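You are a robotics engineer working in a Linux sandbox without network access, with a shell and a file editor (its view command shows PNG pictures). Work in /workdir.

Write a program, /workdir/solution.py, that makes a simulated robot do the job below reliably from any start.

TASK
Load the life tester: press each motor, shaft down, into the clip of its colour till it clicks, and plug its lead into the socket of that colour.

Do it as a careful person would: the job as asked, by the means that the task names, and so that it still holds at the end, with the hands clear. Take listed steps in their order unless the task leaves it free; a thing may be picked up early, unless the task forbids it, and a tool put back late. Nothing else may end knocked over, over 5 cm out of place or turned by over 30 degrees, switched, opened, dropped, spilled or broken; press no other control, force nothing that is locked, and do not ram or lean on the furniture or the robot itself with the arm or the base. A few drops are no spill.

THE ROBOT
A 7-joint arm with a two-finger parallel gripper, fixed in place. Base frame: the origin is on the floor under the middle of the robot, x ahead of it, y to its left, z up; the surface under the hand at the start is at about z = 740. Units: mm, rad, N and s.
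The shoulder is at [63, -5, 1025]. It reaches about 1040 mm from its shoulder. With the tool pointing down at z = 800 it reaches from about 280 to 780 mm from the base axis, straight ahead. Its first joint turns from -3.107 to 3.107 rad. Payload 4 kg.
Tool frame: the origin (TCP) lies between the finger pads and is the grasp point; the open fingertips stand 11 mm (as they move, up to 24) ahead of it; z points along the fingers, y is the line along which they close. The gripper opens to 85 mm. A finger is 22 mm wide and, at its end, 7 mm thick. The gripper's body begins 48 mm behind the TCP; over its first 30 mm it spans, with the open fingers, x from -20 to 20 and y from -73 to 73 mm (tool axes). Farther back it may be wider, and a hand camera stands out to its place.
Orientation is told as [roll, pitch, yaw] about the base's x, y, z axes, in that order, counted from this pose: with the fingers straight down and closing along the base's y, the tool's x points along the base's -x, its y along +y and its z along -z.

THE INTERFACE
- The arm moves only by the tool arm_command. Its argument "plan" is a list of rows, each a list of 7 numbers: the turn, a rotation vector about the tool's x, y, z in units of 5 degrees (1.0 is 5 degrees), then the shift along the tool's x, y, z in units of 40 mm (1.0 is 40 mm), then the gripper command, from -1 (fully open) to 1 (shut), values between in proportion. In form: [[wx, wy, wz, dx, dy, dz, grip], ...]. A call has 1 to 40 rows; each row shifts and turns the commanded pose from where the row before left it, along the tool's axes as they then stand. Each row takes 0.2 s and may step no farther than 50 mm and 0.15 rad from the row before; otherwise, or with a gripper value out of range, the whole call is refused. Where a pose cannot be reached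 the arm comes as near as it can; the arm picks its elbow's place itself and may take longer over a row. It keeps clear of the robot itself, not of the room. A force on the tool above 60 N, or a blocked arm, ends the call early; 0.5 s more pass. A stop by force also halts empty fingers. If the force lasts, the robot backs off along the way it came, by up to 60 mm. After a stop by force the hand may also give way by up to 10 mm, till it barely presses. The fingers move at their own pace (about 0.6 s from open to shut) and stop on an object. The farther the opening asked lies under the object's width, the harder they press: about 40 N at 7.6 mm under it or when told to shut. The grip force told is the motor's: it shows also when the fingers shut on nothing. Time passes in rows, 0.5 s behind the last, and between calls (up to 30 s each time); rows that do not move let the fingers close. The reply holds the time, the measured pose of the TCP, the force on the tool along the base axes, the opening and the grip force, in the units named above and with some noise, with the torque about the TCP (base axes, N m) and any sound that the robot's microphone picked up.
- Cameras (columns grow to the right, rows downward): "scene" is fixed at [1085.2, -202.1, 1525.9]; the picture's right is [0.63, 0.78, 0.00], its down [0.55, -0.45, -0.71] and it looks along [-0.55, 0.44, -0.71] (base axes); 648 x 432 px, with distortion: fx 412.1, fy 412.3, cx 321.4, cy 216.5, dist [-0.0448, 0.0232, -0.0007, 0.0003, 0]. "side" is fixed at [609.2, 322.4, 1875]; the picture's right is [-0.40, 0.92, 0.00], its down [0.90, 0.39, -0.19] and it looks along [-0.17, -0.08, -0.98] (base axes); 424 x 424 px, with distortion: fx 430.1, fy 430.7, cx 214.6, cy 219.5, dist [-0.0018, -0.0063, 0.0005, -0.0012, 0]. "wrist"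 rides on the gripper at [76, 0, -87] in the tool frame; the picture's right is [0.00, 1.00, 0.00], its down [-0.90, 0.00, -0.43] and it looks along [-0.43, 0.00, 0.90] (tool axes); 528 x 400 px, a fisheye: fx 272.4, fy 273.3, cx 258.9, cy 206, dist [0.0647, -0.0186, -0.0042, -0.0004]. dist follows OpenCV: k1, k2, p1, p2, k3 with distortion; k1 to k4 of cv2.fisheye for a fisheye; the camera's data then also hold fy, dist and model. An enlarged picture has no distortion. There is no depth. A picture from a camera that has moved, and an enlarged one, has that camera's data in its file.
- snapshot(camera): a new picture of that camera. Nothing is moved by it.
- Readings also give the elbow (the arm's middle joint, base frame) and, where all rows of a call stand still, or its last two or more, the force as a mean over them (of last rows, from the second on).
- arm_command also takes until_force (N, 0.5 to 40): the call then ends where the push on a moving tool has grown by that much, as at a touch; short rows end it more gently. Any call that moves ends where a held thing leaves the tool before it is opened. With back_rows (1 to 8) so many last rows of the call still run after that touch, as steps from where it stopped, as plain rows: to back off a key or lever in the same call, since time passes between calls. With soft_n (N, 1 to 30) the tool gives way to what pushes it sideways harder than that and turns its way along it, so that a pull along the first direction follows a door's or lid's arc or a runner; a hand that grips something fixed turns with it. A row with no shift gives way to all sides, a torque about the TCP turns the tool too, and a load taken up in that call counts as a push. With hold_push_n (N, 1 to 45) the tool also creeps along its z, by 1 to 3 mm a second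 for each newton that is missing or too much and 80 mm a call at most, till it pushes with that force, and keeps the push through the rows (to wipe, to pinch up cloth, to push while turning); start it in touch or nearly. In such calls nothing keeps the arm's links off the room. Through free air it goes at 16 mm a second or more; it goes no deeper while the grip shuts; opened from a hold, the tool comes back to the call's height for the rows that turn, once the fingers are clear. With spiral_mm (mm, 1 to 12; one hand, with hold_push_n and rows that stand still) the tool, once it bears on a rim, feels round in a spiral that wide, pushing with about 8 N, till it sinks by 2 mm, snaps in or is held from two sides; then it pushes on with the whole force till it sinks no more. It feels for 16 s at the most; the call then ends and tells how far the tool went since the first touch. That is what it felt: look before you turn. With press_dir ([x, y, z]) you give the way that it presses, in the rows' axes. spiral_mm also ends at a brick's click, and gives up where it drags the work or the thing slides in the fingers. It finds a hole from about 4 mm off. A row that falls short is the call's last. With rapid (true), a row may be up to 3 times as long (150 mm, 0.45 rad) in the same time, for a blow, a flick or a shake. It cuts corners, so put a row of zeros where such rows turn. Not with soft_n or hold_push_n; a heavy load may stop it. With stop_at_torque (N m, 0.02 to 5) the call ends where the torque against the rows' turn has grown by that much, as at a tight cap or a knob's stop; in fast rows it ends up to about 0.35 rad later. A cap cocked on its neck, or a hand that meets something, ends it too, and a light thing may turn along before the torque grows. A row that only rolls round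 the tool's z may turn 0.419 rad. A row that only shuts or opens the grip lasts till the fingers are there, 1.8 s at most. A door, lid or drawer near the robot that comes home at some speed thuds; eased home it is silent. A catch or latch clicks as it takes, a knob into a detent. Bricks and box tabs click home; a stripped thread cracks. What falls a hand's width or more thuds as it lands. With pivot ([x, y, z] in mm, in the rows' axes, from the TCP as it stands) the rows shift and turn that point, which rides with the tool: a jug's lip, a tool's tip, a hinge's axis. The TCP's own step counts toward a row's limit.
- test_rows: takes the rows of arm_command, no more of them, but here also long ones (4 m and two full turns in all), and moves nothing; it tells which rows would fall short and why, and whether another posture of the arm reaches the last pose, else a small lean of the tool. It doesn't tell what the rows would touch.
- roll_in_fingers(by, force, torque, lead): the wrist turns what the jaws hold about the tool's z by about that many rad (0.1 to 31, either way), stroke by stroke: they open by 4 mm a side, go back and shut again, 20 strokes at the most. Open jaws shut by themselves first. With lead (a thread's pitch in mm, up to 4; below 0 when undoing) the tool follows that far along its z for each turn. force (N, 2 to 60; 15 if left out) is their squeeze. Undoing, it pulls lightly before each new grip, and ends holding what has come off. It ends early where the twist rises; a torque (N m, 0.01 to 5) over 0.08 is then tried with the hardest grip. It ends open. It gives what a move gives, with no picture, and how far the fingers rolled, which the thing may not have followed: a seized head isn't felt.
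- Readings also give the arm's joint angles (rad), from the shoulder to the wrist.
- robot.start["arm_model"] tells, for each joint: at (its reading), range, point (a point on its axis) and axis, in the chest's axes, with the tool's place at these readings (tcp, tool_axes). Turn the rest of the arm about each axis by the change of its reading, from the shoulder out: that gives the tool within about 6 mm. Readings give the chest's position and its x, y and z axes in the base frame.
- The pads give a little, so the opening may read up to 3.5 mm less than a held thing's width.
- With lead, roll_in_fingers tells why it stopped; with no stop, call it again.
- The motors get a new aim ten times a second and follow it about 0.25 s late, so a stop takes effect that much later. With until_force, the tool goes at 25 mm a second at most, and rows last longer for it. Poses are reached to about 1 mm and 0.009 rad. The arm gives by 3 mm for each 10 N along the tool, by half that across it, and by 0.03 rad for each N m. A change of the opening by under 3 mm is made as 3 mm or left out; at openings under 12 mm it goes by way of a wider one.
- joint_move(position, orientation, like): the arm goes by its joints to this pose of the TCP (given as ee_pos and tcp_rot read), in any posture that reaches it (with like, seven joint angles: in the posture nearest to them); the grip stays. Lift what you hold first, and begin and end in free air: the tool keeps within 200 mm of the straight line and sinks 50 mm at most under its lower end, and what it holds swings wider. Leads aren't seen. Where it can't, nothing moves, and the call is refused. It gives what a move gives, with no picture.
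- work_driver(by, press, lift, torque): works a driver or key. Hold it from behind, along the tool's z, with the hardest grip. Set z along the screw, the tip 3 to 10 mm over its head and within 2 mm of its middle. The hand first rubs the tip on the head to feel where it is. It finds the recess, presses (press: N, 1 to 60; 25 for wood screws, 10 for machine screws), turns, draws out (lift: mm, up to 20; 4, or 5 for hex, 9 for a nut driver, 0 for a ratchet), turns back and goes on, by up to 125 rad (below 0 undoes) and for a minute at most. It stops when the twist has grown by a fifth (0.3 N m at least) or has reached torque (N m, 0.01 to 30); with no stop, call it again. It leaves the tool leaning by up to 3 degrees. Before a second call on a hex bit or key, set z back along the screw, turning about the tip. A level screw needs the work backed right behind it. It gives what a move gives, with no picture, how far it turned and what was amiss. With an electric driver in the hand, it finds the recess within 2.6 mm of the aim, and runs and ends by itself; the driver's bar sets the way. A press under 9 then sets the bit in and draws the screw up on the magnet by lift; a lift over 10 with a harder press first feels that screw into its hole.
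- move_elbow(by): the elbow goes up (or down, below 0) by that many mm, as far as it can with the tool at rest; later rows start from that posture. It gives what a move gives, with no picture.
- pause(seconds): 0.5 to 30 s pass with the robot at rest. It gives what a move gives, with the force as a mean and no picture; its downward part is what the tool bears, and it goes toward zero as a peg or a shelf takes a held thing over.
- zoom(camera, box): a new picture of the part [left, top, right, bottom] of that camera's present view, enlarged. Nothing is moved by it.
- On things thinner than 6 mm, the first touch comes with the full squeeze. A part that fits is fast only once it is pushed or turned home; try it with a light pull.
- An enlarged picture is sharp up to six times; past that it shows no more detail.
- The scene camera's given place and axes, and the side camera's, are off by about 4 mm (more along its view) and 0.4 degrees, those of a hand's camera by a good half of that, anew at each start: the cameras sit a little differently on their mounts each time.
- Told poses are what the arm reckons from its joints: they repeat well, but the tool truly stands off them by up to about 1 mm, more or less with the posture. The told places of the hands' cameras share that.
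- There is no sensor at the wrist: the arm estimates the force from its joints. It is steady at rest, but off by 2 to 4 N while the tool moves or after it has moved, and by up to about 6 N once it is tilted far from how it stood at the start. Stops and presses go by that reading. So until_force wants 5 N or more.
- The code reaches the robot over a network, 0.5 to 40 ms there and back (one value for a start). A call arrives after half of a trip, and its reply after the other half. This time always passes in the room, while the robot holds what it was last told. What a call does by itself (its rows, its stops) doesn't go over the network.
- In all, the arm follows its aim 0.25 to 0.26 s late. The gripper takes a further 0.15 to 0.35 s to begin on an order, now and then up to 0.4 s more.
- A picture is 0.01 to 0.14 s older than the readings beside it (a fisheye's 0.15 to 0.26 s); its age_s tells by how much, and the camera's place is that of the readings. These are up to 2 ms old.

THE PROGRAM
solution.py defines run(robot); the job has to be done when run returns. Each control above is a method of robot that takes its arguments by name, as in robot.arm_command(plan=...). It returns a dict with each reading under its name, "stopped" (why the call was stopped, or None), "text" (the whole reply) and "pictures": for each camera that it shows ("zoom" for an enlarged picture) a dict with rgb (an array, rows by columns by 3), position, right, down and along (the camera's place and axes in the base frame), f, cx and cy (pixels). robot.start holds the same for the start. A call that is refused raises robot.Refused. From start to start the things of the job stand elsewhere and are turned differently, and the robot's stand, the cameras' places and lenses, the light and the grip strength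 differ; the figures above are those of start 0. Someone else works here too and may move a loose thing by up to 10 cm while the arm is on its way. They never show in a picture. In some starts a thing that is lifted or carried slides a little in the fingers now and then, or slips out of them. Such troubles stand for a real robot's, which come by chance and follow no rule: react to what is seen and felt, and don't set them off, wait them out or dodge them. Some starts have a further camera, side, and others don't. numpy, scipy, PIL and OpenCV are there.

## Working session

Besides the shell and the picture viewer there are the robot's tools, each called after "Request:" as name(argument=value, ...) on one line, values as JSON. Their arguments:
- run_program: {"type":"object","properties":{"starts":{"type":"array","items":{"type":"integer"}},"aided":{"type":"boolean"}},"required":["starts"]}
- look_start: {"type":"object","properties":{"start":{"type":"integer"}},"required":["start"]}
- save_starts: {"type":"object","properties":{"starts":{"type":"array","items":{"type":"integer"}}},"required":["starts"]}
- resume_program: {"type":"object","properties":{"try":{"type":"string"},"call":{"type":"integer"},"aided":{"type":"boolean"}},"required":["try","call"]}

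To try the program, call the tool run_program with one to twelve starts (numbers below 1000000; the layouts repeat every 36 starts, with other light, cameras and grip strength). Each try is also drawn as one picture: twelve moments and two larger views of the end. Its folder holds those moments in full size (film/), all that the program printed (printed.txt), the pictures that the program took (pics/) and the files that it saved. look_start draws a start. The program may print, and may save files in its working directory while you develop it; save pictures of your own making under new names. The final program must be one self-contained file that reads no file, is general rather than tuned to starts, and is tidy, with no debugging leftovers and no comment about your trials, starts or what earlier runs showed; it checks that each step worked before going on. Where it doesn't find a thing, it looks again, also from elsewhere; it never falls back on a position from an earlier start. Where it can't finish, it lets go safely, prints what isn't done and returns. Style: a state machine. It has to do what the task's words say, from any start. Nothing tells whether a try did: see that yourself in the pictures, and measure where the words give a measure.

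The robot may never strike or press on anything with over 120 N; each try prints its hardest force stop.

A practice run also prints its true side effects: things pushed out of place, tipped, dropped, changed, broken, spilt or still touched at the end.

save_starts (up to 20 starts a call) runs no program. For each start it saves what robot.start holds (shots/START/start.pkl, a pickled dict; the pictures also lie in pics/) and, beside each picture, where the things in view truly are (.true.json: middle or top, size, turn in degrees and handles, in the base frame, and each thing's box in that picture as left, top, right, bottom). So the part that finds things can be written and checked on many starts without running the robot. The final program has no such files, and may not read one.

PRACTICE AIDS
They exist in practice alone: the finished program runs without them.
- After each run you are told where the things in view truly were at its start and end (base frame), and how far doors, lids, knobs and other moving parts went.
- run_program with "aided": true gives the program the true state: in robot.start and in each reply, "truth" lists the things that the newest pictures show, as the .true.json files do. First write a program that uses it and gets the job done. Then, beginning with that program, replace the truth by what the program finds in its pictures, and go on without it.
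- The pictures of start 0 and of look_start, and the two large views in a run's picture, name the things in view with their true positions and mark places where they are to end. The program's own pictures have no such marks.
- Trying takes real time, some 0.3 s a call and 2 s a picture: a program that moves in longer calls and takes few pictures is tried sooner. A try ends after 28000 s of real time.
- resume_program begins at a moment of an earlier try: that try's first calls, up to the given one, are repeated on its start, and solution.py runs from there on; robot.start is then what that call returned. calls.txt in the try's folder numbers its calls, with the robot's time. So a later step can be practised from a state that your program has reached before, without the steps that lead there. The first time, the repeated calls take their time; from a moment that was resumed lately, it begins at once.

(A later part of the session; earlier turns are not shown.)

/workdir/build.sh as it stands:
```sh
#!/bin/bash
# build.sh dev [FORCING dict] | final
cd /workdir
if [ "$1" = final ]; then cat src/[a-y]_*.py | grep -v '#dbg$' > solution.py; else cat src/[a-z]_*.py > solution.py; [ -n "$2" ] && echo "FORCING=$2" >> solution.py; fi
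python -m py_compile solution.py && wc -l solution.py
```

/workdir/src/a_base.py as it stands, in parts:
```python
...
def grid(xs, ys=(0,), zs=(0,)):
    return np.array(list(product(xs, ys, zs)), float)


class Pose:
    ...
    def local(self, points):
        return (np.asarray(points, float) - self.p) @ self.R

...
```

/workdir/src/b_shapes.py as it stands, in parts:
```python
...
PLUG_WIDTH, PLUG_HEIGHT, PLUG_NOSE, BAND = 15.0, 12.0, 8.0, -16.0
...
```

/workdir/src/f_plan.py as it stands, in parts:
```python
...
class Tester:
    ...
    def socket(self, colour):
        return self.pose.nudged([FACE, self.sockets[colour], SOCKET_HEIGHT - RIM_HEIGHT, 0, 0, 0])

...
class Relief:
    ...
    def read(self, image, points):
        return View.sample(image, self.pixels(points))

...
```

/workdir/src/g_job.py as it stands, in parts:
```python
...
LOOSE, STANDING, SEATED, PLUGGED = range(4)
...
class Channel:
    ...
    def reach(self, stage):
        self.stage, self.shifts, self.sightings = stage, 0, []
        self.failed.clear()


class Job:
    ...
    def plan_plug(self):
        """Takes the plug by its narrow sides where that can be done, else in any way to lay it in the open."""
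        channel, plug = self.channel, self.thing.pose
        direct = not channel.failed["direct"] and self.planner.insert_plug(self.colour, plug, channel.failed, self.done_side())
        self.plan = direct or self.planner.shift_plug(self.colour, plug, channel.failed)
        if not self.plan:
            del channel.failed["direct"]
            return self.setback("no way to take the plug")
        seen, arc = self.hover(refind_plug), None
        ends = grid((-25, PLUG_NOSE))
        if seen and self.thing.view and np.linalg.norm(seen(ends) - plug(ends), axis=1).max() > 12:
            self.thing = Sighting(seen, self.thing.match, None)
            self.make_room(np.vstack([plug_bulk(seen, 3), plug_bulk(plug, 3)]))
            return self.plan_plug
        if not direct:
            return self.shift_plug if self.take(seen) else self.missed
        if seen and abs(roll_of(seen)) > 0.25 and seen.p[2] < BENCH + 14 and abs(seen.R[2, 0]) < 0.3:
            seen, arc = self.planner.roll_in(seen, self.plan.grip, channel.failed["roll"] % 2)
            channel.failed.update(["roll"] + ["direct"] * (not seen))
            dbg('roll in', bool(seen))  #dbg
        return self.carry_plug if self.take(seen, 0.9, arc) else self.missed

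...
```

```bash
cd /workdir && cat src/b_shapes.py src/d_find.py
```

```text
# ---------------------------------------------------------------- shapes of things

def block(x, y, z, bevel=0.0):
    """The corners of a box with the given ranges and bevelled edges."""
    corners = np.array(list(product(sorted(x), sorted(y), sorted(z))), float)
    inward = np.sign(corners.mean(0) - corners)
    return np.concatenate([corners + bevel * inward * (1 - keep) for keep in np.eye(3)])


def lathe(profile, axis=0, sides=32):
    """The corners of a turned part, from (place along the axis, radius) pairs."""
    a = np.arange(sides) * 2 * np.pi / sides
    rings = [np.stack([0 * a + s, r * np.cos(a), r * np.sin(a)], 1) for s, r in profile]
    return np.roll(np.concatenate(rings), axis, 1)


class Shape:
    """A thing made of convex parts, each with the name of its paint."""

    def __init__(self, *parts, spacing=1.5):
        self.parts, self.spacing = parts, spacing
        self.paints = np.array([paint for paint, _ in parts] + ["air"])
        self.hulls = [ConvexHull(corners) for _, corners in parts]
        self.planes = [np.unique(hull.equations.round(6), axis=0) for hull in self.hulls]

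    @cached_property
    def edges(self):
        """Points along all edges, and the edges' directions there."""
        points, ways = [], []
        for hull in self.hulls:
            for face, k in product(range(len(hull.simplices)), range(3)):
                other = hull.neighbors[face, k]
                if face < other and hull.equations[face, :3] @ hull.equations[other, :3] < 0.9999:
                    a, b = hull.points[np.delete(hull.simplices[face], k)]
                    n = max(1, round(np.linalg.norm(b - a) / self.spacing))
                    points += [a + (b - a) * (i + 0.5) / n for i in range(n)]
                    ways += [b - a] * n
        return np.array(points), np.array(ways)

    def cast(self, eye, points):
        """The paint first met from the eye toward each point, and at what share of the way."""
        depths = []
        for planes in self.planes:
            slope = (points - eye) @ planes[:, :3].T + 1e-12
            share = -(planes[:, :3] @ eye + planes[:, 3]) / slope
            enter, leave = np.where(slope < 0, share, 0).max(1), np.where(slope > 0, share, np.inf).min(1)
            depths.append(np.where(enter < leave, enter, np.inf))
        depths = np.array(depths + [np.full(len(points), 1e6)])
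        return self.paints[depths.argmin(0)], depths.min(0)

    def outline(self, eye):
        """The visible borders between paints: points, directions across, and the paints on both sides."""
        points, ways = self.edges
        across = unit(np.cross(ways, points - eye))
        (a, depth_a), (b, depth_b) = (self.cast(eye, points + side * across) for side in (0.03, -0.03))
        keep = (a != b) & (np.minimum(depth_a, depth_b) > 1 - 1.5 / np.linalg.norm(eye))
        return points[keep], across[keep], a[keep], b[keep]


# A motor's x runs from the middle of its cap's back to the shaft; a plug's from its shoulder to the nose.
MOTOR_RADIUS, MOTOR_BODY = 12.3, 27.0
PLUG_WIDTH, PLUG_HEIGHT, PLUG_NOSE, BAND = 15.0, 12.0, 8.0, -16.0


@cache
def motor_shape(colour):
    return Shape((colour, lathe([(0, 11.7), (0.7, 12.4), (6, 12.4)])),
                 ("metal", lathe([(6, 12.2), (25.7, 12.2), (MOTOR_BODY, 10.9)])),
                 ("metal", lathe([(MOTOR_BODY, 1), (38, 1)], sides=8)),
                 ("lead", lathe([(-10, 1.3), (-3, 1.3)], sides=8)))


@cache
def plug_shape(colour):
    return Shape(("white", block((-21, 0), (-7.5, 7.5), (-6, 6), 1)),
                 ("white", block((-1, PLUG_NOSE), (-4.5, 4.5), (-3.05, 3.05), 0.75)),
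                 (colour, block((BAND - 1.4, BAND + 1.4), (-7.55, 7.55), (-6.05, 6.05))),
                 ("lead", lathe([(-28, 1.3), (-21, 1.3)], sides=8)), spacing=1.0)


def motor_bulk(pose, margin=0.0):
    return pose(block((-margin, MOTOR_BODY + margin), *[(-MOTOR_RADIUS - margin, MOTOR_RADIUS + margin)] * 2))


def plug_bulk(pose, margin=0.0):
    return pose(block((-21 - margin, PLUG_NOSE + margin), *[(-PLUG_WIDTH / 2 - margin, PLUG_WIDTH / 2 + margin)] * 2))


# The tester's x runs from its sockets to its back, and its origin is in the middle of the clips' rims.
PITCH, RIM_HEIGHT, CLIP_HEIGHT, CLIP_RADIUS = 62.0, 70.5, 20.5, 17.83
FACE, SOCKET_HEIGHT = -40.0, 27.5
# How high a cap stands over the rim with the motor home, and with it loose in the clip's mouth.
CAP_HOME, CAP_LOOSE = 18.5, 20.5
SLOTS = PITCH * (2.5 - np.arange(6))
CLIP = lathe([(-CLIP_HEIGHT, CLIP_RADIUS), (-0.7, CLIP_RADIUS), (0, CLIP_RADIUS - 0.7)], axis=2)
CASE = ((FACE, 80.0), (-188.5, 188.5), (-RIM_HEIGHT, -CLIP_HEIGHT))


def clips_shape(colours, places):
    return Shape(*((colour, CLIP + [0, y, 0]) for colour, y in zip(colours, places)), spacing=2.5)


def stood(height):
    """The pose in a clip's frame of a motor whose cap is so high."""
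    return Pose(UP * height, turn([0, np.pi / 2, 0]))


@cache
def loaded_shape(colour, height):
    return Shape((colour, CLIP), *((paint, stood(height)(corners)) for paint, corners in motor_shape(colour).parts[:2]))


def socket_shape(colour):
    """A socket's opening, at the origin, and the stripe above it."""
    return Shape(("black", block((0, 0.02), (-5.2, 5.2), (-3.67, 3.67))),
                 (colour, block((0, 0.02), (-18, 18), (14.2, 20.1))), spacing=0.7)


CAMERA = np.array([76.0, 0.0, -86.8])
CAMERA_AXES = np.array([[0, 1, 0], unit([-0.904, 0, -0.427]), unit([-0.427, 0, 0.904])]).T
OPEN = 85.0
PAD_TIP = [(-11, -4), (-8.6, -0.5), (0, 0), (8.6, -0.5), (11, -4)]


def fingertip(width):
    """How far the fingertips stand ahead of the TCP at that opening."""
    return 24 - 13 * ((width - 11) / 74) ** 2


def hand_boxes(width):
    """The hand as boxes (x, y and z ranges) in the tool's frame: the pads first, the camera and wrist last."""
    tip, gap = fingertip(width), width / 2
    finger = [(11, gap, gap + 7.5, tip - 38, tip), (8, gap + 1, gap + 13, tip - 38, tip - 9),
              (14, gap + 2, gap + 22, tip - 58, tip - 30), (20, gap + 1, gap + 33, -78, tip - 50)]
    boxes = [((-x, x), sorted((side * y0, side * y1)), (z0, z1)) for x, y0, y1, z0, z1 in finger for side in (-1, 1)]
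    return np.array(boxes + [((-20, 20), (-gap - 1, gap + 1), (-78, min(tip - 66, -48))), ((-38, 38), (-48, 48), (-165, -78)),
                             ((-60, -30), (-30, 30), (-135, -92)), ((58, 94), (-18, 18), (-140, -70)),
                             ((-48, 80), (-48, 48), (-290, -138))])


@cache
def pads_shape(width):
    """The finger pads: their inner faces are dark, and their rims paler."""
    side = [(-11, -37.3), *PAD_TIP, (11, -37.3)]
    parts = [(paint, np.array([(x, sign * (width / 2 + y), fingertip(width) + z) for x, z in side for y in ys]))
             for paint, ys in (("black", (-0.02, 0)), ("metal", (0, 6.3))) for sign in (-1, 1)]
    return Shape(*parts, spacing=1.0)


@cache
def hand_points(width):
    """Points all over the hand, in the tool's frame."""
    clouds = [pads_shape(width).edges[0][::3]]
    for k, box in enumerate(hand_boxes(width)[2:]):
        cloud = grid(*(np.linspace(low, high, 2 + int((high - low) / (5 if k < 4 else 11))) for low, high in box))
        clouds.append(cloud[(np.isclose(cloud, box[:, 0]) | np.isclose(cloud, box[:, 1])).any(1)])
    return np.concatenate(clouds)

# ---------------------------------------------------------------- finding things

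def camera_place(view, tool):
    """Where the hand's camera sits in the tool's frame, judged by the open fingers in its picture."""
    pads, steps = pads_shape(OPEN), np.arange(-8, 8.1)
    rough, _ = slide(view, pads, tool, grid(steps, steps, (-4, 0, 4)) @ view.pose.R.T)
    seen, share = fit([view], pads, rough, (3, 3, 3, 0, 0, 0), (2, 1, 0.7, 0.5))
    return CAMERA - tool.local(seen.p) if share > 0.4 else None


def clip_row(view):
    """The clips that stand in a row in this view: the row's direction, and their places by colour."""
    marks = [(colour, place) for colour in COLOURS
             for place, _ in view.blobs(view.paint(colour) > 0.5, BENCH + RIM_HEIGHT - 8, 450, 1900)]
    best, row = 2.0, None
    for (colour_a, a), (colour_b, b) in combinations(marks, 2):
        span = np.linalg.norm(b - a)
        steps = round(span / PITCH)
        if colour_a == colour_b or not 1 <= steps <= 5 or abs(span - steps * PITCH) > 12:
            continue
        members, score = {}, 0.0
        for colour, place in marks:
            k = round((place - a) @ (b - a) / span ** 2 * steps)
            miss = np.linalg.norm(place - a - (b - a) * k / steps)
            if 0 <= k <= steps and miss < 10 and colour not in members:
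                members[colour] = place
                score += 1 - miss / 30
        if score > best:
            best, row = score, (unit(b - a), members)
    return row


def rough_tester(row):
    """The pose of the middle of a row of clips, facing the robot."""
    along, members = row
    middle = np.mean(list(members.values()), 0)
    back = np.cross(along, UP)
    return upright([*middle[:2], BENCH + RIM_HEIGHT], heading_of(back * np.sign(back @ middle)))


def best_matches(view, shape, anchor, places):
    """The best level pose of a shape with its anchor point at one of these places, and the best that faces the other way."""
    middle, turns = places.mean(0), [turn(UP * heading) for heading in np.arange(24) * np.pi / 12]
    matches = sorted((slide(view, shape, Pose(middle - R @ anchor, R), places - middle, gap=1.4) for R in turns),
                     key=lambda one: -one[1])
    reverse = next(one for one in matches if one[0].R[:, 0] @ matches[0][0].R[:, 0] < -0.5)
    return [pose for pose, match in (matches[0], reverse) if match > max(0.2, 0.6 * matches[0][1])]


def match_of(view, shape, pose, gap=0.9):
    return slide(view, shape, pose, np.zeros((1, 3)), gap)[1]


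def roll_of(pose):
    """How far a thing is turned about its x from lying flat, either way up."""
    return wrap(2 * np.arctan2(pose.R[2, 1], pose.R[2, 2])) / 2


def settle_motor(view, shape, pose):
    """Fits a motor that lies about level on the bench, and gives its match."""
    pose, _ = fit([view], shape, pose, (3, 3, 0.3, 0, 0.01, 0.15), (3, 2, 1.2))
    pose, _ = fit([view], shape, pose, (2, 2, 1.5, 0, 0.04, 0.05), (1.2, 0.8))
    return pose, match_of(view, shape, pose)


def spots(view, pixels, z, spacing=1.5):
    """The places of these pixels at that height, thinned out."""
    return np.unique((view.at_height(pixels, z)[:, :2] / spacing).round(), axis=0) @ np.eye(2, 3) * spacing + UP * z


def find_motors(view, colour):
    """Motors of that colour that may lie in this view, as (pose, match), the likeliest first."""
    mask = np.uint8(view.paint(colour) > 0.55)
    if colour == "black":
        mask &= cv2.dilate(np.uint8(view.paint("lead") > 0.5), view.disc(26))
    shape, found = motor_shape(colour), []
    for _, pixels in view.blobs(cv2.erode(mask, view.disc(3)), BENCH + MOTOR_RADIUS, 6, 900):
        places = spots(view, pixels, BENCH + MOTOR_RADIUS)
        near = (places[:, None] + grid((-1.5, 0, 1.5), (-1.5, 0, 1.5))).reshape(-1, 3)
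        poses = best_matches(view, shape, [3, 0, 0], np.unique(near, axis=0))
        found += sorted((settle_motor(view, shape, pose) for pose in poses), key=lambda one: -one[1])[:1]
    return sorted(found, key=lambda one: -one[1])


def lifted(view, pose, lift):
    """A plug's pose moved along the line of sight till it is so high over the bench."""
    ray = pose([BAND, 0, 0]) - view.pose.p
    lowest = min(pose(corners)[:, 2].min() for _, corners in plug_shape("black").parts[:2])
    return Pose(pose.p + ray * (BENCH + lift - lowest) / ray[2], pose.R)


def settle_plug(view, shape, pose, lift):
    """Fits a plug that its lead may hold on any edge; gives it with a rating."""
    fits = []
    for roll in np.arange(4) * np.pi / 4:
        guess, _ = fit([view], shape, lifted(view, pose.nudged([0, 0, 0, roll, 0, 0]), lift),
                       (*[2 + lift / 4] * 3, 0.15, 0.15, 0.15), (2.5, 1.5, 1))
        guess, share = fit([view], shape, guess if lift else lifted(view, guess, 0), (1, 1, 1, 0.2, 0.1, 0.1), (1, 0.6))
        fits.append((guess, share + match_of(view, shape, guess, 0.4) - 0.06 * (lift > 0)))
    return max(fits, key=lambda one: one[1])


def band_colour(view, plug):
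    ring = plug(lathe([(BAND, 7)]))
    facing = ring[unit(ring - plug([BAND, 0, 0])) @ unit(view.pose.p - plug.p) > 0.3]
    return max(COLOURS, key=lambda colour: view.sample(view.paint(colour), view.project(facing[None])).sum() if len(facing) else 0)


def find_plugs(view, colour):
    """Plugs of that colour that may lie, lean or hang in this view, as (pose, match), the likeliest first."""
    white = (cv2.morphologyEx(view.whiteness, cv2.MORPH_TOPHAT, view.disc(26)) > 0.6) & (view.hsv[2] > 1.1 * view.grey)
    white = cv2.morphologyEx(cv2.morphologyEx(np.uint8(white), cv2.MORPH_OPEN, view.disc(1.5)), cv2.MORPH_CLOSE, view.disc(7))
    band = np.uint8(view.paint(colour) > (0.05 if colour == "black" else 0.3)) & white
    band = cv2.morphologyEx(cv2.morphologyEx(band, cv2.MORPH_OPEN, view.disc(1.2)), cv2.MORPH_CLOSE, view.disc(5))
    shape, found, steps = plug_shape(colour), [], np.arange(-7.5, 7.6, 1.5)
    for place, _ in view.blobs(band, BENCH + PLUG_HEIGHT, 6, 170):
        guesses = []
        for heading, pitch, lift in product(np.arange(24) * np.pi / 12, (0, -0.5, 0.5, -1, 1), (0, 10, 22)):
            R = Rot.from_euler("ZY", [heading, pitch]).as_matrix()
            pose = lifted(view, Pose(place - R[:, 0] * BAND, R), lift)
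            guesses.append((*slide(view, shape, pose, grid(steps, steps), gap=1.4), lift))
        guesses.sort(key=lambda guess: -guess[1])
        tried = [next(guess for guess in guesses if guess[2] == lift) for lift in (0, 10, 22)]
        tried.append(next(guess for guess in guesses if guess[2] == 0 and abs(guess[0].R[2, 0]) < 0.1))
        pose, _ = max((settle_plug(view, shape, pose, lift) for pose, _, lift in tried), key=lambda one: one[1])
        if band_colour(view, pose) == colour:
            found.append((pose, match_of(view, shape, pose)))
    return sorted(found, key=lambda one: -one[1])


def refind_motor(view, colour, pose):
    """A motor close to where it was seen before, and its match."""
    shape, steps = motor_shape(colour), np.arange(-10, 10.1)
    return settle_motor(view, shape, slide(view, shape, pose, grid(steps, steps))[0])


def refind_plug(view, colour, pose):
    return next(iter(find_plugs(view, colour)), (pose, 0.0))


def lead_before(view, socket):
    """Whether a lead hangs across a socket."""
    points = socket(grid([-2], np.arange(-9, 9.1), np.arange(-7, 7.1)))
    return (view.sample(view.paint("lead"), view.project(points[None])) > 0.6).sum() > 8


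def in_clip(view, colour, clip):
    """The pose of a clip with its motor in it, and the match."""
    steps, fits = np.arange(-4, 4.1), []
    for height in (CAP_HOME, CAP_LOOSE):
        shape = loaded_shape(colour, height)
        pose, share = fit([view], shape, slide(view, shape, clip, grid(steps, steps))[0], (1.5, 1.5, 0.5, 0, 0, 0), (2, 1, 0.7))
        fits.append((pose, (share + match_of(view, shape, pose, 0.4)) / 2))
    return max(fits, key=lambda one: one[1])


def in_socket(view, colour, socket):
    """How far a plug stands out of its socket, and the match."""
    plug, match = slide(view, plug_shape(colour), socket, grid(np.arange(-9, 2, 0.25), (-1, 0, 1)) @ socket.R.T, gap=0.5)
    return -socket.local(plug.p)[0], match


def in_fingers(view, shape, held):
    """The pose in the tool's frame of a held thing that may have slid or swung, if it can be made out."""
    def rated(pose, doubt):
        pose, share = fit([view], shape, pose, doubt, (1.5, 1, 0.6))
        return share + match_of(view, shape, pose, 0.5), share, view.tool.inverse() * pose

    unmoved = rated(view.tool * held, (0.7, 0.3, 0.7, 0, 0.01, 0.005))
    steps, contact = np.arange(-12, 12.1), Pose([0, 0, fingertip(view.width) - 6], np.eye(3))
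    shifts = grid(steps, [0], steps) @ view.tool.R.T
    swung = [view.tool * contact.nudged([0, 0, 0, 0, pitch, 0]) * contact.inverse() * held
             for pitch in np.linspace(-1.5, 1.5, 21)]
    guesses = sorted((slide(view, shape, pose, shifts, gap=0.6) for pose in swung), key=lambda guess: -guess[1])
    moved = max((rated(pose, (2, 0.3, 2, 0, 0.1, 0.01)) for pose, _ in guesses[:5]), key=lambda one: one[0])
    dbg('in_fingers', np.array(unmoved[:2]) * 10, np.array(moved[:2]) * 10, held.local(moved[2].p), round(float((held.R.T @ moved[2].R)[2, 0]), 2))  #dbg
    if moved[0] > unmoved[0] + 0.15:
        return moved[2] if moved[1] > 0.55 else None
    return unmoved[2] if unmoved[1] > 0.35 else None
```

```bash
cd /workdir && cat src/c_view.py; cat lg.sh dev.py pp.py c.py
```

```text
# ---------------------------------------------------------------- pictures

def tint_of(picture):
    """The colour cast of a picture that mostly shows the grey bench."""
    rgb = np.asarray(picture["rgb"], float).reshape(-1, 3)
    pale = rgb[(rgb.min(1) > 0.7 * rgb.max(1)) & (rgb.max(1) > 50)]
    colour = np.median(pale, 0) if len(pale) else np.ones(3)
    return colour / colour.mean()


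class View:
    """A picture with its camera, whose axes are right, down and along."""

    def __init__(self, picture, place=None, tool=None, width=OPEN, tint=1.0):
        self.rgb = np.float32(np.asarray(picture["rgb"]) / 255 / tint).clip(0, 1)
        axes = np.array([picture[k] for k in ("right", "down", "along")]).T
        self.pose = Pose(picture["position"] if place is None else place, axes)
        self.focal = np.array([picture["f"], picture.get("fy", picture["f"])])
        self.centre = np.array([picture["cx"], picture["cy"]])
        self.model, self.dist = picture.get("model"), picture.get("dist")
        self.size = np.array(self.rgb.shape[1::-1])
        self.tool, self.width, self.maps = tool, width, {}

    def _stretch(self, r):
        terms = self.dist if self.model == "fisheye" else self.dist[:2] if self.model else ()
        return 1 + sum(k * r ** (2 * i + 2) for i, k in enumerate(terms))

    def project(self, points):
        c = self.pose.local(points)
        off = np.hypot(c[..., :1], c[..., 1:2]) + 1e-9
        angle = np.minimum(np.arctan2(off, c[..., 2:]), 1.4 if self.model == "fisheye" else 1.0)
        r = angle if self.model == "fisheye" else np.tan(angle)
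        return c[..., :2] / off * r * self._stretch(r) * self.focal + self.centre

    def rays(self, pixels):
        xy = (np.asarray(pixels, float) - self.centre) / self.focal
        r = seen = np.linalg.norm(xy, axis=-1, keepdims=True) + 1e-9
        for _ in range(6):
            r = seen / self._stretch(r)
        angle = r if self.model == "fisheye" else np.arctan(r)
        return np.concatenate([xy / seen * np.sin(angle), np.cos(angle)], -1) @ self.pose.R.T

    def at_height(self, pixels, z):
        d = self.rays(pixels)
        return self.pose.p + d * (z - self.pose.p[2]) / np.minimum(d[..., 2:], -0.05)

    def scale(self, point):
        """Pixels to the millimetre at that point."""
        return self.focal[0] / np.linalg.norm(point - self.pose.p)

    @staticmethod
    def sample(image, pixels):
        """The image at a table of pixels."""
        return cv2.remap(image, pixels.astype(np.float32), None, cv2.INTER_LINEAR, borderMode=cv2.BORDER_REPLICATE)

    def shows(self, points):
        """Which points are in the picture and not behind the hand."""
        pixels = self.project(points)
        inside = ((pixels > 3) & (pixels < self.size - 4)).all(-1)
        return inside & (self.sample(self.hand_mask, pixels.reshape(len(pixels), -1, 2)).reshape(inside.shape) == 0)

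    def mask_of(self, parts):
        mask = np.zeros(self.size[::-1], np.uint8)
        for corners in parts:
            cv2.fillConvexPoly(mask, cv2.convexHull(self.project(corners).round().astype(np.int32)), 1)
        return mask

    @cached_property
    def hand_mask(self):
        boxes = hand_boxes(self.width)[:9] if self.tool else []
        return self.mask_of(self.tool(block(*(box + [-0.5, 0.5]))) for box in boxes)

    @cached_property
    def smooth(self):
        return cv2.GaussianBlur(self.rgb, (0, 0), 0.7)

    @cached_property
    def lab(self):
        return cv2.cvtColor(self.smooth, cv2.COLOR_RGB2Lab)

    @cached_property
    def hsv(self):
        return cv2.split(cv2.cvtColor(self.smooth, cv2.COLOR_RGB2HSV))

    @cached_property
    def grey(self):
        """The brightness of the pale ground."""
        _, saturation, value = self.hsv
        pale = (saturation < 0.3) & (self.hand_mask == 0)
        return float(np.median(value[pale])) if pale.any() else 0.5

    @cached_property
    def whiteness(self):
        """Rises by about 1 from any other paint to white, in the shade too."""
        return np.log(self.smooth.min(2) + 0.03) / 0.35

    def paint(self, name):
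        """How much each pixel looks like that paint, from 0 to 1."""
        if name not in self.maps:
            hue, saturation, value = self.hsv
            if name in HUES or name == "lead":
                middle, below, above, pale = HUES.get(name, LEAD_HUE)
                off = (hue - middle + 180) % 360 - 180
                like = ramp(off / np.where(off < 0, -below, above), 1.4, 0.6)
                like *= ramp(saturation, pale, pale + 0.28) * ramp(value, 0.05, 0.12)
            elif name == "black":
                like = ramp(value / self.grey, 0.75, 0.25) * ramp(saturation * value, 0.13, 0.06)
            else:
                like = ramp(value - self.grey, 0.08, 0.22) * ramp(saturation, 0.3, 0.15)
            self.maps[name] = like.astype(np.float32)
        return self.maps[name]

    def disc(self, size, z=BENCH):
        """A round brush of that many mm."""
        pixels = 2 * int(size * self.scale(self.at_height(self.size / 2, z)) / 2) + 1
        return cv2.getStructuringElement(cv2.MORPH_ELLIPSE, (pixels, pixels))

    def blobs(self, mask, z, least, most):
        """Middles and pixels of the mask's patches whose areas at that height lie between these."""
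        count, labels, stats, middles = cv2.connectedComponentsWithStats(np.uint8((mask > 0) & (self.hand_mask == 0)))
        places = self.at_height(middles, z)
        areas = stats[:, 4] * (np.linalg.norm(places - self.pose.p, axis=1) / self.focal[0]) ** 2
        return [(places[k], np.argwhere(labels == k)[:, ::-1]) for k in range(1, count) if least < areas[k] < most]


def contrast(view, pixels_a, pixels_b, a, b):
    """How well pairs of pixels look like a border between the paints a and b (a row for each border)."""
    score = np.zeros(pixels_a.shape[:2], np.float32)
    for name in {*a, *b} - {"air", "metal"}:
        image = view.whiteness if name == "white" else view.paint(name)
        sign = (a == name) * 1 - (b == name)
        score += sign[:, None] * (view.sample(image, pixels_a) - view.sample(image, pixels_b))
    plain = np.isin(a, ("air", "metal")) & np.isin(b, ("air", "metal"))
    if plain.any():
        step = np.linalg.norm(view.sample(view.lab, pixels_a[plain]) - view.sample(view.lab, pixels_b[plain]), axis=2)
        score[plain] = np.minimum(step / 25, 0.6)
    return np.clip(score, -1, 1)


def seen_outline(view, shape, pose):
    """The shape's outline as far as this view shows it."""
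    outline = shape.outline(pose.local(view.pose.p))
    keep = view.shows(pose(outline[0])) if len(outline[0]) else []
    return [part[keep] for part in outline]


def slide(view, shape, pose, shifts, gap=1.0):
    """The best of these shifts of a pose, and how well the outline matches there, from 0 to 1."""
    points, across, a, b = seen_outline(view, shape, pose)
    if len(points) < 20:
        return pose, 0.0
    sides = (view.project(pose(points + side * across)[:, None] + shifts) for side in (gap, -gap))
    scores = contrast(view, *sides, a, b).mean(0)
    return Pose(pose.p + shifts[scores.argmax()], pose.R), float(scores.max())


def find_edges(view, shape, pose, reach):
    """For points of the outline: the nearest fitting edge in the picture, and the way across it."""
    points, across, a, b = seen_outline(view, shape, pose)
    if not len(points):
        return points, np.zeros((0, 2)), np.zeros((0, 2)), np.zeros(0, bool)
    pixels = view.project(pose(points))
    normals = unit(view.project(pose(points + 0.2 * across)) - pixels)
    scale = view.scale(pose.p)
    span, gap = max(reach * scale, 1.5), max(0.6 * scale, 2.0)
    steps = np.arange(-span - 1.5, span + 1.6, 0.5)
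    line, normal = pixels[:, None] + normals[:, None] * steps[:, None], normals[:, None]
    step = np.linalg.norm(view.sample(view.lab, line + normal) - view.sample(view.lab, line - normal), axis=2)
    step *= ramp(contrast(view, line + gap * normal, line - gap * normal, a, b), -0.1, 0.3)
    peak = (step * np.exp(-0.5 * (steps / span) ** 2))[:, 3:-3].argmax(1) + 3
    near = peak[:, None] + np.arange(-3, 4)
    strength = np.take_along_axis(step, near, 1)
    weights = np.maximum(strength - 0.5 * strength.max(1, keepdims=True), 1e-9)
    offset = (weights * steps[near]).sum(1) / weights.sum(1)
    return points, pixels + normals * offset[:, None], normals, strength[:, 3] > 2.5


def fit(views, shape, pose, doubt, reaches):
    """Moves a pose, doubtful by so much along and about its axes, onto the pictures' edges.

    Also gives the share of the outline that lies on an edge in the end.
    """
    doubt, x, share = np.array(doubt, float), np.zeros(6), 0.0
    for reach in reaches:
        seen = [(view, *find_edges(view, shape, pose.nudged(x * doubt), reach)) for view in views]
        found = np.concatenate([part[-1] for part in seen])
        if found.sum() < 10:
            return pose, 0.0
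        scale = np.concatenate([np.full(len(points), view.scale(pose.p)) for view, points, *_ in seen])

        def misses(y):
            at = pose.nudged(y * doubt)
            return np.concatenate([((view.project(at(points)) - edges) * normals).sum(1)
                                   for view, points, edges, normals, _ in seen])

        miss, move = misses(x), np.zeros(6)
        slopes = np.stack([(misses(x + 0.01 * e) - miss) / 0.01 for e in np.eye(6)], 1)
        for _ in range(8):
            weights = 0.3 * found / (1 + ((miss + slopes @ move) / np.maximum(0.5, reach * scale / 3)) ** 2)
            move = -np.linalg.solve(slopes.T @ (slopes * weights[:, None]) + np.eye(6), slopes.T @ (miss * weights) + x)
        x = x + move
        share = np.mean(found & (np.abs(misses(x)) < np.maximum(1.0, 0.3 * scale)))
    return pose.nudged(x * doubt), float(share)

#!/bin/bash
# lg.sh RUN [regex]
grep -v '^\[.*\] >' /workdir/runs/$1*/log.txt | grep -E "${2:-.}" | sed 's/; the commanded pose now lies on the row.*//; s/stopped in row/stop/; s/the force on the tool changed by as much as was asked/F/; s/array//g; s/  */ /g; s/\[ /[/g' | cut -c1-${3:-130}
import pickle, glob, os, sys, json, time
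from PIL import Image
for _f in sorted(glob.glob('/workdir/src/[a-y]_*.py')): exec(compile(open(_f).read(),_f,'exec'))
np.set_printoptions(precision=2,suppress=True,linewidth=200)
LAY=list(range(16))+[52]+list(range(17,36))
def load(s): return pickle.load(open(f'/workdir/shots/{s}/start.pkl','rb'))
def tool_of(r): return Pose(r['ee_pos'],Rot.from_euler('xyz',r['tcp_rot']).as_matrix()@np.diag([-1.,1,-1]))
def img(v,g=0.8): return (255*v.rgb**g).astype(np.uint8).copy()
def show(v,shape,pose,im=None,col=(255,0,255),k=1):
    im=img(v) if im is None else im
    pts=seen_outline(v,shape,pose)[0]
    for u in v.project(pose(pts)) if len(pts) else []:
        cv2.circle(im,tuple(np.round(((u+.5)*k-.5)*16).astype(int)),12,col,-1,cv2.LINE_AA,4)
    return im
def sheet(ims, cols, path='/workdir/tmp/a.png', labels=None, size=None):
    if size: ims=[cv2.resize(i,(size,int(size*i.shape[0]/i.shape[1])),interpolation=cv2.INTER_AREA) for i in ims]
    h=max(i.shape[0] for i in ims); w=max(i.shape[1] for i in ims)
    rows=(len(ims)+cols-1)//cols
    out=np.zeros((rows*h,cols*w,3),np.uint8)
    for k,i in enumerate(ims):
        r,c=divmod(k,cols); out[r*h:r*h+i.shape[0],c*w:c*w+i.shape[1]]=i
        if labels is not None:
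            for col,t in (((0,0,0),3),((255,255,0),1)): cv2.putText(out,str(labels[k]),(c*w+3,r*h+14),cv2.FONT_HERSHEY_SIMPLEX,0.45,col,t,cv2.LINE_AA)
    Image.fromarray(out).save(path)
def readlog(run):
    L=pickle.load(open(glob.glob(f'/workdir/runs/{run}*/log.pkl')[0] if not os.path.isdir(f'/workdir/runs/{run}') else f'/workdir/runs/{run}/log.pkl','rb'))
    for n,kw,r in L:
        if isinstance(r,dict):
            for p in r.get('pictures',{}).values(): p['rgb']=cv2.imdecode(p['rgb'],1)
    return L
def views(L):
    st=L[0][2]; T=tool_in(st); cam=camera_place(View(st['pictures']['wrist'],T(CAMERA)),T); out=[]; tint=None
    for k,(n,kw,r) in enumerate(L):
        if not isinstance(r,dict): continue
        if 'ee_pos' in r: last=r
        if n=='zoom' and kw['camera']=='wrist':
            tint=tint_of(r['pictures']['zoom']) if tint is None else tint
            T=tool_in(last); v=View(r['pictures']['zoom'],T(cam),T,last['width'],tint); v.k=k; v.truth=r.get('truth'); out.append(v)
    return out
def dbg(*a): pass
def keep(*a): pass
def pics(run,ks,cols=4,size=420,g=0.8):
    L=readlog(run); ims=[];labs=[]
    for k in ks:
        while k<len(L) and not (isinstance(L[k][2],dict) and 'zoom' in L[k][2].get('pictures',{})): k+=1
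        if k<len(L): ims.append((255*(L[k][2]['pictures']['zoom']['rgb']/255)**g).astype(np.uint8)); labs.append(f'{run} {k}')
    sheet(ims,cols,labels=labs,size=size)
def plugdata():
    D=pickle.load(open('/workdir/tmp/plugdata.pkl','rb'))
    for o in D:
        def mk(d=o['view']):
            v=View.__new__(View); v.__dict__.update(d); v.rgb=np.float32(d['rgb8']/255); v.pose=Pose(*d['pose']); v.tool=Pose(*d['tool']); v.maps={}; return v
        o['mk']=mk
    return D
# pp.py SIZE RUN:k,k,k RUN:k ...
exec(open('/workdir/dev.py').read())
ims=[];labs=[]; size=int(sys.argv[1])
for a in sys.argv[2:]:
    run,ks=a.split(':'); L=readlog(run)
    for k in map(int,ks.split(',')):
        while k<len(L) and L[k][0]!='zoom': k+=1
        if k<len(L): ims.append((255*(L[k][2]['pictures']['zoom']['rgb']/255)**.8).astype(np.uint8)); labs.append(f'{run} {k}')
sheet(ims,min(len(ims),1500//size),labels=labs,size=size)
exec(open('/workdir/dev.py').read())
L=readlog(sys.argv[1])
for k in range(int(sys.argv[2]),min(int(sys.argv[3])+1,len(L))):
    n,kw,r=L[k]
    if isinstance(r,dict) and 'ee_pos' in r:
        print(k,n[:5],len(kw.get('plan',[])),{a:b for a,b in kw.items() if a in('until_force','hold_push_n')},r['time'],station_of(tool_in(r)),r['width'],r.get('mean force',r['ft_force']),r.get('the tool went since the first touch',''),[l for l in r['text'].split('\n') if l.startswith('heard')] or '',(r['stopped'] or '')[:50])
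    else: print(k,n)
```

```bash
cd /workdir && python - <<'E'
s=open('src/g_job.py').read()
s=s.replace("""        ends = grid((-25, PLUG_NOSE))
        if seen and self.thing.view""","""        ends = grid((-25, PLUG_NOSE))
        if seen and np.linalg.norm(self.tester.socket(self.colour).local(seen(ends)) - ends, axis=1).max() < 2.5:
            channel.reach(PLUGGED)
            channel.inspected = True
            return self.choose
        if seen and self.thing.view""")
open('src/g_job.py','w').write(s)
E
./build.sh dev; cp -r src src_old4
```

```text
1833 solution.py
```

Request:
run_program(starts=[0,10,2,3,4,5], aided=true)

```text
start 0: the program ran to its end; ended at 1558 s after 634 calls; force stops 0; side effects: none; picture: runs/028_start0/film.png
truly, at the start (base frame, mm): motor lead middle [442.0, 634.0, 749.0]; red test motor middle [443.0, 686.0, 752.0], turned -8.0 degrees; red-banded plug middle [451.0, 565.0, 746.0], turned -43.0 degrees; motor lead middle [726.0, 103.0, 751.0]; yellow test motor middle [683.0, 53.0, 752.0], turned -59.0 degrees; yellow-banded plug middle [796.0, 176.0, 746.0], turned -73.0 degrees; motor lead middle [386.0, 353.0, 745.0]; green test motor middle [394.0, 330.0, 752.0], turned 67.0 degrees; green-banded plug middle [402.0, 451.0, 746.0], turned -23.0 degrees; motor lead middle [801.0, 3.0, 745.0]; blue test motor middle [770.0, -36.0, 752.0], turned 35.0 degrees; blue-banded plug middle [882.0, 89.0, 746.0], turned -46.0 degrees; motor lead middle [272.0, 536.0, 744.0]; orange test motor middle [238.0, 496.0, 752.0], turned 71.0 degrees; orange-banded plug middle [351.0, 619.0, 746.0], turned -51.0 degrees; motor lead middle [773.0, 28.0, 743.0]
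truly, at the end (base frame, mm): motor lead middle [471.0, 394.0, 794.0]; red test motor middle [492.0, 428.0, 810.0], turned 68.0 degrees; red-banded plug middle [459.0, 395.0, 767.0], turned 135.0 degrees; motor lead middle [500.0, 374.0, 811.0]; yellow test motor middle [535.0, 384.0, 810.0], turned 84.0 degrees; yellow-banded plug middle [502.0, 351.0, 767.0], turned 135.0 degrees; motor lead middle [530.0, 327.0, 802.0]; green test motor middle [579.0, 340.0, 810.0], turned 16.0 degrees; green-banded plug middle [546.0, 307.0, 767.0], turned 136.0 degrees; motor lead middle [604.0, 243.0, 797.0]; blue test motor middle [623.0, 296.0, 810.0], turned 22.0 degrees; blue-banded plug middle [590.0, 263.0, 767.0], turned 135.0 degrees; motor lead middle [641.0, 210.0, 793.0]; orange test motor middle [667.0, 252.0, 810.0], turned 51.0 degrees; orange-banded plug middle [634.0, 219.0, 767.0], turned 135.0 degrees; motor lead middle [711.0, 166.0, 795.0]
calls 635 setbacks ['black dropped 27.0', 'orange dropped 27.0', 'yellow dropped 38.0', 'red dropped 38.0', 'red missed 27.0', 'red missed 27.0', 'red moved again 27.0', 'red missed 27.0', 'red moved again 27.0']

start 10: the program ran to its end; ended at 2391 s after 1039 calls; force stops 0; side effects: none; picture: runs/028_start10/film.png
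truly, at the start (base frame, mm): motor lead middle [438.0, 462.0, 745.0]; red test motor middle [492.0, 417.0, 752.0], turned -172.0 degrees; red-banded plug middle [406.0, 568.0, 746.0], turned -45.0 degrees; motor lead middle [757.0, 111.0, 743.0]; yellow test motor middle [706.0, 79.0, 752.0], turned 162.0 degrees; yellow-banded plug middle [833.0, 208.0, 746.0], turned -38.0 degrees; motor lead middle [393.0, 476.0, 743.0]; green test motor middle [343.0, 441.0, 752.0], turned 142.0 degrees; green-banded plug middle [474.0, 568.0, 746.0], turned -22.0 degrees; motor lead middle [833.0, 42.0, 745.0]; blue test motor middle [805.0, -1.0, 752.0], turned 29.0 degrees; blue-banded plug middle [917.0, 126.0, 746.0], turned -62.0 degrees; motor lead middle [344.0, 390.0, 751.0]; orange test motor middle [379.0, 266.0, 752.0], turned 15.0 degrees; orange-banded plug middle [309.0, 499.0, 746.0], turned -44.0 degrees; motor lead middle [762.0, 122.0, 747.0]
truly, at the end (base frame, mm): motor lead middle [488.0, 441.0, 789.0]; red test motor middle [527.0, 463.0, 810.0], turned -7.0 degrees; red-banded plug middle [494.0, 430.0, 767.0], turned 135.0 degrees; motor lead middle [530.0, 371.0, 798.0]; yellow test motor middle [571.0, 419.0, 810.0], turned 55.0 degrees; yellow-banded plug middle [477.0, 311.0, 757.0], turned 18.0 degrees; motor lead middle [582.0, 343.0, 799.0]; green test motor middle [615.0, 375.0, 810.0], turned -165.0 degrees; green-banded plug middle [582.0, 342.0, 767.0], turned 136.0 degrees; motor lead middle [601.0, 323.0, 786.0]; blue test motor middle [658.0, 331.0, 810.0], turned 71.0 degrees; blue-banded plug middle [625.0, 299.0, 767.0], turned 134.0 degrees; motor lead middle [572.0, 174.0, 758.0]; orange test motor middle [473.0, 87.0,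 753.0], turned 124.0 degrees; orange-banded plug middle [667.0, 254.0, 768.0], turned -48.0 degrees; motor lead middle [733.0, 205.0, 797.0]
Not done: the orange motor is not home in its clip.
Not done: the orange lead is not plugged in.
Not done: the yellow lead is not plugged in.
calls 1040 setbacks ['orange dropped 26.8', 'blue dropped 37.6', 'green dropped 38.1', 'green dropped 26.8', 'green dropped 26.8', 'red dropped 38.1', 'yellow dropped 26.8', 'yellow moved again 26.8', 'yellow moved again 26.8', 'yellow moved again 26.8', 'yellow moved again 26.8', 'yellow moved again 26.8']

start 2: the program ran to its end; ended at 1305 s after 578 calls; force stops 0; side effects: none; picture: runs/028_start2/film.png
truly, at the start (base frame, mm): motor lead middle [198.0, 672.0, 744.0]; red test motor middle [164.0, 623.0, 752.0], turned -27.0 degrees; red-banded plug middle [287.0, 755.0, 746.0], turned -65.0 degrees; motor lead middle [567.0, 323.0, 752.0]; yellow test motor middle [504.0, 390.0, 752.0], turned -162.0 degrees; yellow-banded plug middle [678.0, 299.0, 746.0], turned -76.0 degrees; motor lead middle [362.0, 412.0, 745.0]; green test motor middle [392.0, 290.0, 752.0], turned -11.0 degrees; green-banded plug middle [341.0, 516.0, 746.0], turned -51.0 degrees; motor lead middle [569.0, 233.0, 748.0]; blue test motor middle [488.0, 248.0, 752.0], turned -176.0 degrees; blue-banded plug middle [673.0, 199.0, 746.0], turned -49.0 degrees; motor lead middle [223.0, 791.0, 745.0]; orange test motor middle [212.0, 752.0, 752.0], turned -119.0 degrees; orange-banded plug middle [228.0, 871.0, 746.0], turned -21.0 degrees; motor lead middle [601.0, 263.0, 745.0]
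truly, at the end (base frame, mm): motor lead middle [332.0, 588.0, 803.0]; red test motor middle [385.0, 605.0, 810.0], turned 8.0 degrees; red-banded plug middle [352.0, 572.0, 767.0], turned -45.0 degrees; motor lead middle [394.0, 531.0, 800.0]; yellow test motor middle [429.0, 561.0, 810.0], turned 122.0 degrees; yellow-banded plug middle [396.0, 528.0, 767.0], turned -45.0 degrees; motor lead middle [419.0, 500.0, 785.0]; green test motor middle [473.0, 517.0, 810.0], turned 63.0 degrees; green-banded plug middle [440.0, 484.0, 767.0], turned -45.0 degrees; motor lead middle [467.0, 456.0, 787.0]; blue test motor middle [517.0, 473.0, 810.0], turned 58.0 degrees; blue-banded plug middle [484.0, 440.0, 767.0], turned -45.0 degrees; motor lead middle [543.0, 395.0, 813.0]; orange test motor middle [561.0, 429.0, 810.0], turned -24.0 degrees; orange-banded plug middle [528.0, 396.0, 767.0], turned 135.0 degrees; motor lead middle [552.0, 370.0, 794.0]
calls 579 setbacks ['red missed 32.0', 'green dropped 26.9', 'green missed 27.2', 'black dropped 45.2', 'black dropped 38.1']

start 3: the program ran to its end; ended at 1891 s after 796 calls; force stops 0; side effects: none; picture: runs/028_start3/film.png
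truly, at the start (base frame, mm): motor lead middle [713.0, 283.0, 747.0]; red test motor middle [740.0, 360.0, 752.0], turned 52.0 degrees; red-banded plug middle [733.0, 228.0, 746.0], turned -79.0 degrees; motor lead middle [516.0, -355.0, 743.0]; yellow test motor middle [456.0, -346.0, 752.0], turned 140.0 degrees; yellow-banded plug middle [637.0, -341.0, 746.0], turned -90.0 degrees; motor lead middle [515.0, 180.0, 746.0]; green test motor middle [456.0, 166.0, 752.0], turned -85.0 degrees; green-banded plug middle [637.0, 171.0, 746.0], turned -116.0 degrees; motor lead middle [506.0, -452.0, 745.0]; blue test motor middle [455.0, -461.0, 753.0], turned 99.0 degrees; blue-banded plug middle [607.0, -419.0, 746.0], turned -71.0 degrees; motor lead middle [585.0, 138.0, 750.0]; orange test motor middle [531.0, 75.0, 752.0], turned 99.0 degrees; orange-banded plug middle [681.0, 190.0, 746.0], turned -104.0 degrees; motor lead middle [552.0, -435.0, 749.0]
truly, at the end (base frame, mm): motor lead middle [557.0, 67.0, 785.0]; red test motor middle [600.0, 55.0, 810.0], turned -41.0 degrees; red-banded plug middle [553.0, 55.0, 767.0], turned 90.0 degrees; motor lead middle [554.0, 10.0, 797.0]; yellow test motor middle [600.0, -7.0, 810.0], turned 11.0 degrees; yellow-banded plug middle [553.0, -7.0, 767.0], turned 90.0 degrees; motor lead middle [571.0, -39.0, 800.0]; green test motor middle [600.0, -69.0, 810.0], turned -33.0 degrees; green-banded plug middle [553.0, -69.0, 767.0], turned 90.0 degrees; motor lead middle [467.0, -129.0, 756.0]; blue test motor middle [480.0, -83.0, 753.0], turned 131.0 degrees; blue-banded plug middle [447.0, -144.0, 747.0], turned -115.0 degrees; motor lead middle [550.0, -167.0, 779.0]; orange test motor middle [600.0,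 -193.0, 810.0], turned -12.0 degrees; orange-banded plug middle [553.0, -193.0, 767.0], turned -90.0 degrees; motor lead middle [551.0, -228.0, 796.0]
Not done: the blue lead is not plugged in.
calls 797 setbacks ['orange dropped 27.2', 'orange dropped 26.7', 'orange dropped 26.7', 'blue missed 26.7', 'blue dropped 26.7', 'blue dropped 26.7', 'red dropped 26.7', 'blue moved again 26.7', 'blue missed 26.7', 'blue missed 26.7', 'blue missed 26.7', 'blue moved again 26.7']

start 4: the program ran to its end; ended at 3030 s after 1210 calls; force stops 0; side effects: none; picture: runs/028_start4/film.png
truly, at the start (base frame, mm): motor lead middle [438.0, 146.0, 744.0]; red test motor middle [465.0, 226.0, 752.0], turned 98.0 degrees; red-banded plug middle [466.0, 41.0, 746.0], turned -120.0 degrees; motor lead middle [519.0, -440.0, 745.0]; yellow test motor middle [466.0, -451.0, 752.0], turned -27.0 degrees; yellow-banded plug middle [637.0, -439.0, 746.0], turned -113.0 degrees; motor lead middle [631.0, 120.0, 744.0]; green test motor middle [730.0, 116.0, 752.0], turned 86.0 degrees; green-banded plug middle [645.0, 56.0, 746.0], turned -116.0 degrees; motor lead middle [547.0, -576.0, 746.0]; blue test motor middle [471.0, -557.0, 752.0], turned -46.0 degrees; blue-banded plug middle [637.0, -561.0, 746.0], turned -89.0 degrees; motor lead middle [519.0, 23.0, 743.0]; orange test motor middle [504.0, -51.0, 752.0], turned -158.0 degrees; orange-banded plug middle [540.0, 133.0, 746.0], turned -77.0 degrees; motor lead middle [734.0, -468.0, 745.0]
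truly, at the end (base frame, mm): motor lead middle [514.0, -19.0, 768.0]; red test motor middle [540.0, -16.0, 754.0], turned -3.0 degrees; red-banded plug middle [551.0, -46.0, 766.0], turned 96.0 degrees; motor lead middle [353.0, -162.0, 751.0]; yellow test motor middle [470.0, -144.0, 753.0], turned 94.0 degrees; yellow-banded plug middle [312.0, -172.0, 746.0], turned -149.0 degrees; motor lead middle [554.0, -137.0, 795.0]; green test motor middle [600.0, -169.0, 810.0], turned -12.0 degrees; green-banded plug middle [553.0, -169.0, 767.0], turned -90.0 degrees; motor lead middle [542.0, -222.0, 790.0]; blue test motor middle [600.0, -231.0, 812.0], turned 26.0 degrees; blue-banded plug middle [503.0, -230.0, 746.0], turned 111.0 degrees; motor lead middle [557.0, -297.0, 787.0]; orange test motor middle [600.0, -293.0, 810.0], turned 83.0 degrees; orange-banded plug middle [553.0, -293.0, 767.0], turned 90.0 degrees; motor lead middle [537.0, -353.0, 780.0]
Not done: the black lead is not plugged in.
Not done: the blue lead is not plugged in.
Not done: the yellow lead is not plugged in.
Not done: the red motor is not home in its clip.
Not done: the red lead is not plugged in.
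calls 1211 setbacks ['black dropped 26.8', 'black dropped 26.8', 'black dropped 26.8', 'blue dropped 26.5', 'blue dropped 26.8', 'blue plug not found 26.8', 'yellow dropped 38.0', 'yellow dropped 26.8', 'yellow dropped 20.8', 'red dropped 26.8', 'black dropped 26.8', 'black dropped 26.8']

start 5: the program ran to its end; ended at 1933 s after 824 calls; force stops 0; side effects: none; picture: runs/028_start5/film.png
truly, at the start (base frame, mm): motor lead middle [445.0, 115.0, 744.0]; red test motor middle [421.0, 9.0, 752.0], turned -41.0 degrees; red-banded plug middle [518.0, 177.0, 746.0], turned -67.0 degrees; motor lead middle [564.0, -406.0, 745.0]; yellow test motor middle [518.0, -471.0, 752.0], turned -138.0 degrees; yellow-banded plug middle [632.0, -322.0, 746.0], turned -93.0 degrees; motor lead middle [444.0, 281.0, 762.0]; green test motor middle [423.0, 364.0, 754.0], turned 148.0 degrees; green-banded plug middle [413.0, 165.0, 748.0], turned -87.0 degrees; motor lead middle [573.0, -422.0, 744.0]; blue test motor middle [518.0, -418.0, 752.0], turned 15.0 degrees; blue-banded plug middle [687.0, -414.0, 746.0], turned -60.0 degrees; motor lead middle [569.0, 331.0, 745.0]; orange test motor middle [519.0, 330.0, 752.0], turned -10.0 degrees; orange-banded plug middle [687.0, 337.0, 746.0], turned -77.0 degrees; motor lead middle [563.0, -362.0, 744.0]
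truly, at the end (base frame, mm): motor lead middle [605.0, 102.0, 786.0]; red test motor middle [650.0, 105.0, 810.0], turned 18.0 degrees; red-banded plug middle [603.0, 105.0, 767.0], turned -90.0 degrees; motor lead middle [610.0, 59.0, 797.0]; yellow test motor middle [650.0, 43.0, 810.0], turned 97.0 degrees; yellow-banded plug middle [603.0, 43.0, 767.0], turned 90.0 degrees; motor lead middle [596.0, 13.0, 795.0]; green test motor middle [650.0, -19.0, 810.0], turned -68.0 degrees; green-banded plug middle [603.0, -19.0, 767.0], turned -90.0 degrees; motor lead middle [593.0, -47.0, 799.0]; blue test motor middle [650.0, -81.0, 810.0], turned -22.0 degrees; blue-banded plug middle [603.0, -81.0, 767.0], turned 90.0 degrees; motor lead middle [594.0, -112.0, 777.0]; orange test motor middle [649.0, -143.0, 816.0], turned -31.0 degrees; orange-banded plug middle [603.0, -143.0, 767.0], turned 90.0 degrees; motor lead middle [586.0, -194.0, 820.0]
calls 825 setbacks ['red missed 26.8', 'red dropped 26.8', 'red dropped 20.7', 'green missed 26.8', 'green dropped 26.8', 'blue dropped 26.8', 'blue dropped 26.8', 'orange dropped 26.8', 'black missed 26.8', 'red dropped 26.8']
```

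```bash
cd /workdir; ./lg.sh 028_start5 'orange|SETBACK|pop|seen' 170 | head -70
```

```text
[79] SETBACK red missed 26.8
[110] SETBACK red dropped 26.8
[126] SETBACK red dropped 20.7
[279] SETBACK green missed 26.8
[310] SETBACK green dropped 26.8
[402] ! out of reach, approached as far as the arm can: row 3 (row 3: joint 7 at its end (1 is at the shoulder); short by 2.0 mm and 0.07 rad) | heard: pop
[408] SETBACK blue dropped 26.8
[423] SETBACK blue dropped 26.8
[443] truth [([603.0, -81.0, 767.0], 90.0)] Counter({'click': 1, 'pop': 1})
[447] motor orange [517.1 323.2 752.3] (([515.1, 311.8, 752.5]), 0.71)
[447] plan orange 5 0.7 [38. 16. 8.8 0. 0. 0.7] turn 0.0 lean -1.75
[490] plug orange (([-181. , -4.9, -64.5]), -0.09, 0.0) 0.95
[490] plan orange 6 1.0 [27. -5. 3.2 3.1 0. 0. ] turn 3.2 lean 0.0
[497] ! out of reach, approached as far as the arm can: row 35 (row 35: joint 7 at its end (1 is at the shoulder); short by 1.0 mm and 0.105 rad) | heard: pop
[502] SETBACK orange dropped 26.8
[506] plug orange (([-183.5, -15.1, -64.8]), 0.81, -0.01) 0.9
[506] plan orange 6 0.7 [27. -5. 3.2 3.1 0. 0. ] turn 2.3 lean 0.0
[522] truth [([603.0, -143.0, 767.0], 90.0)] Counter({'pop': 2, 'click': 1})
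[576] SETBACK black missed 26.8
[614] truth [] Counter({'pop': 2, 'click': 1})
[630] SETBACK red dropped 26.8
[650] truth [([603.0, 105.0, 767.0], -90.0)] Counter({'pop': 2, 'click': 1})
[654] seen red 0.76 0.3 0.67
[686] seen yellow 0.7 -0.0 0.62
[718] seen green 0.74 0.8 0.62
[750] seen blue 0.67 0.3 0.68
[769] seen orange 0.43 0.3 0.67
[802] seen black 0.67 1.0 0.71
```

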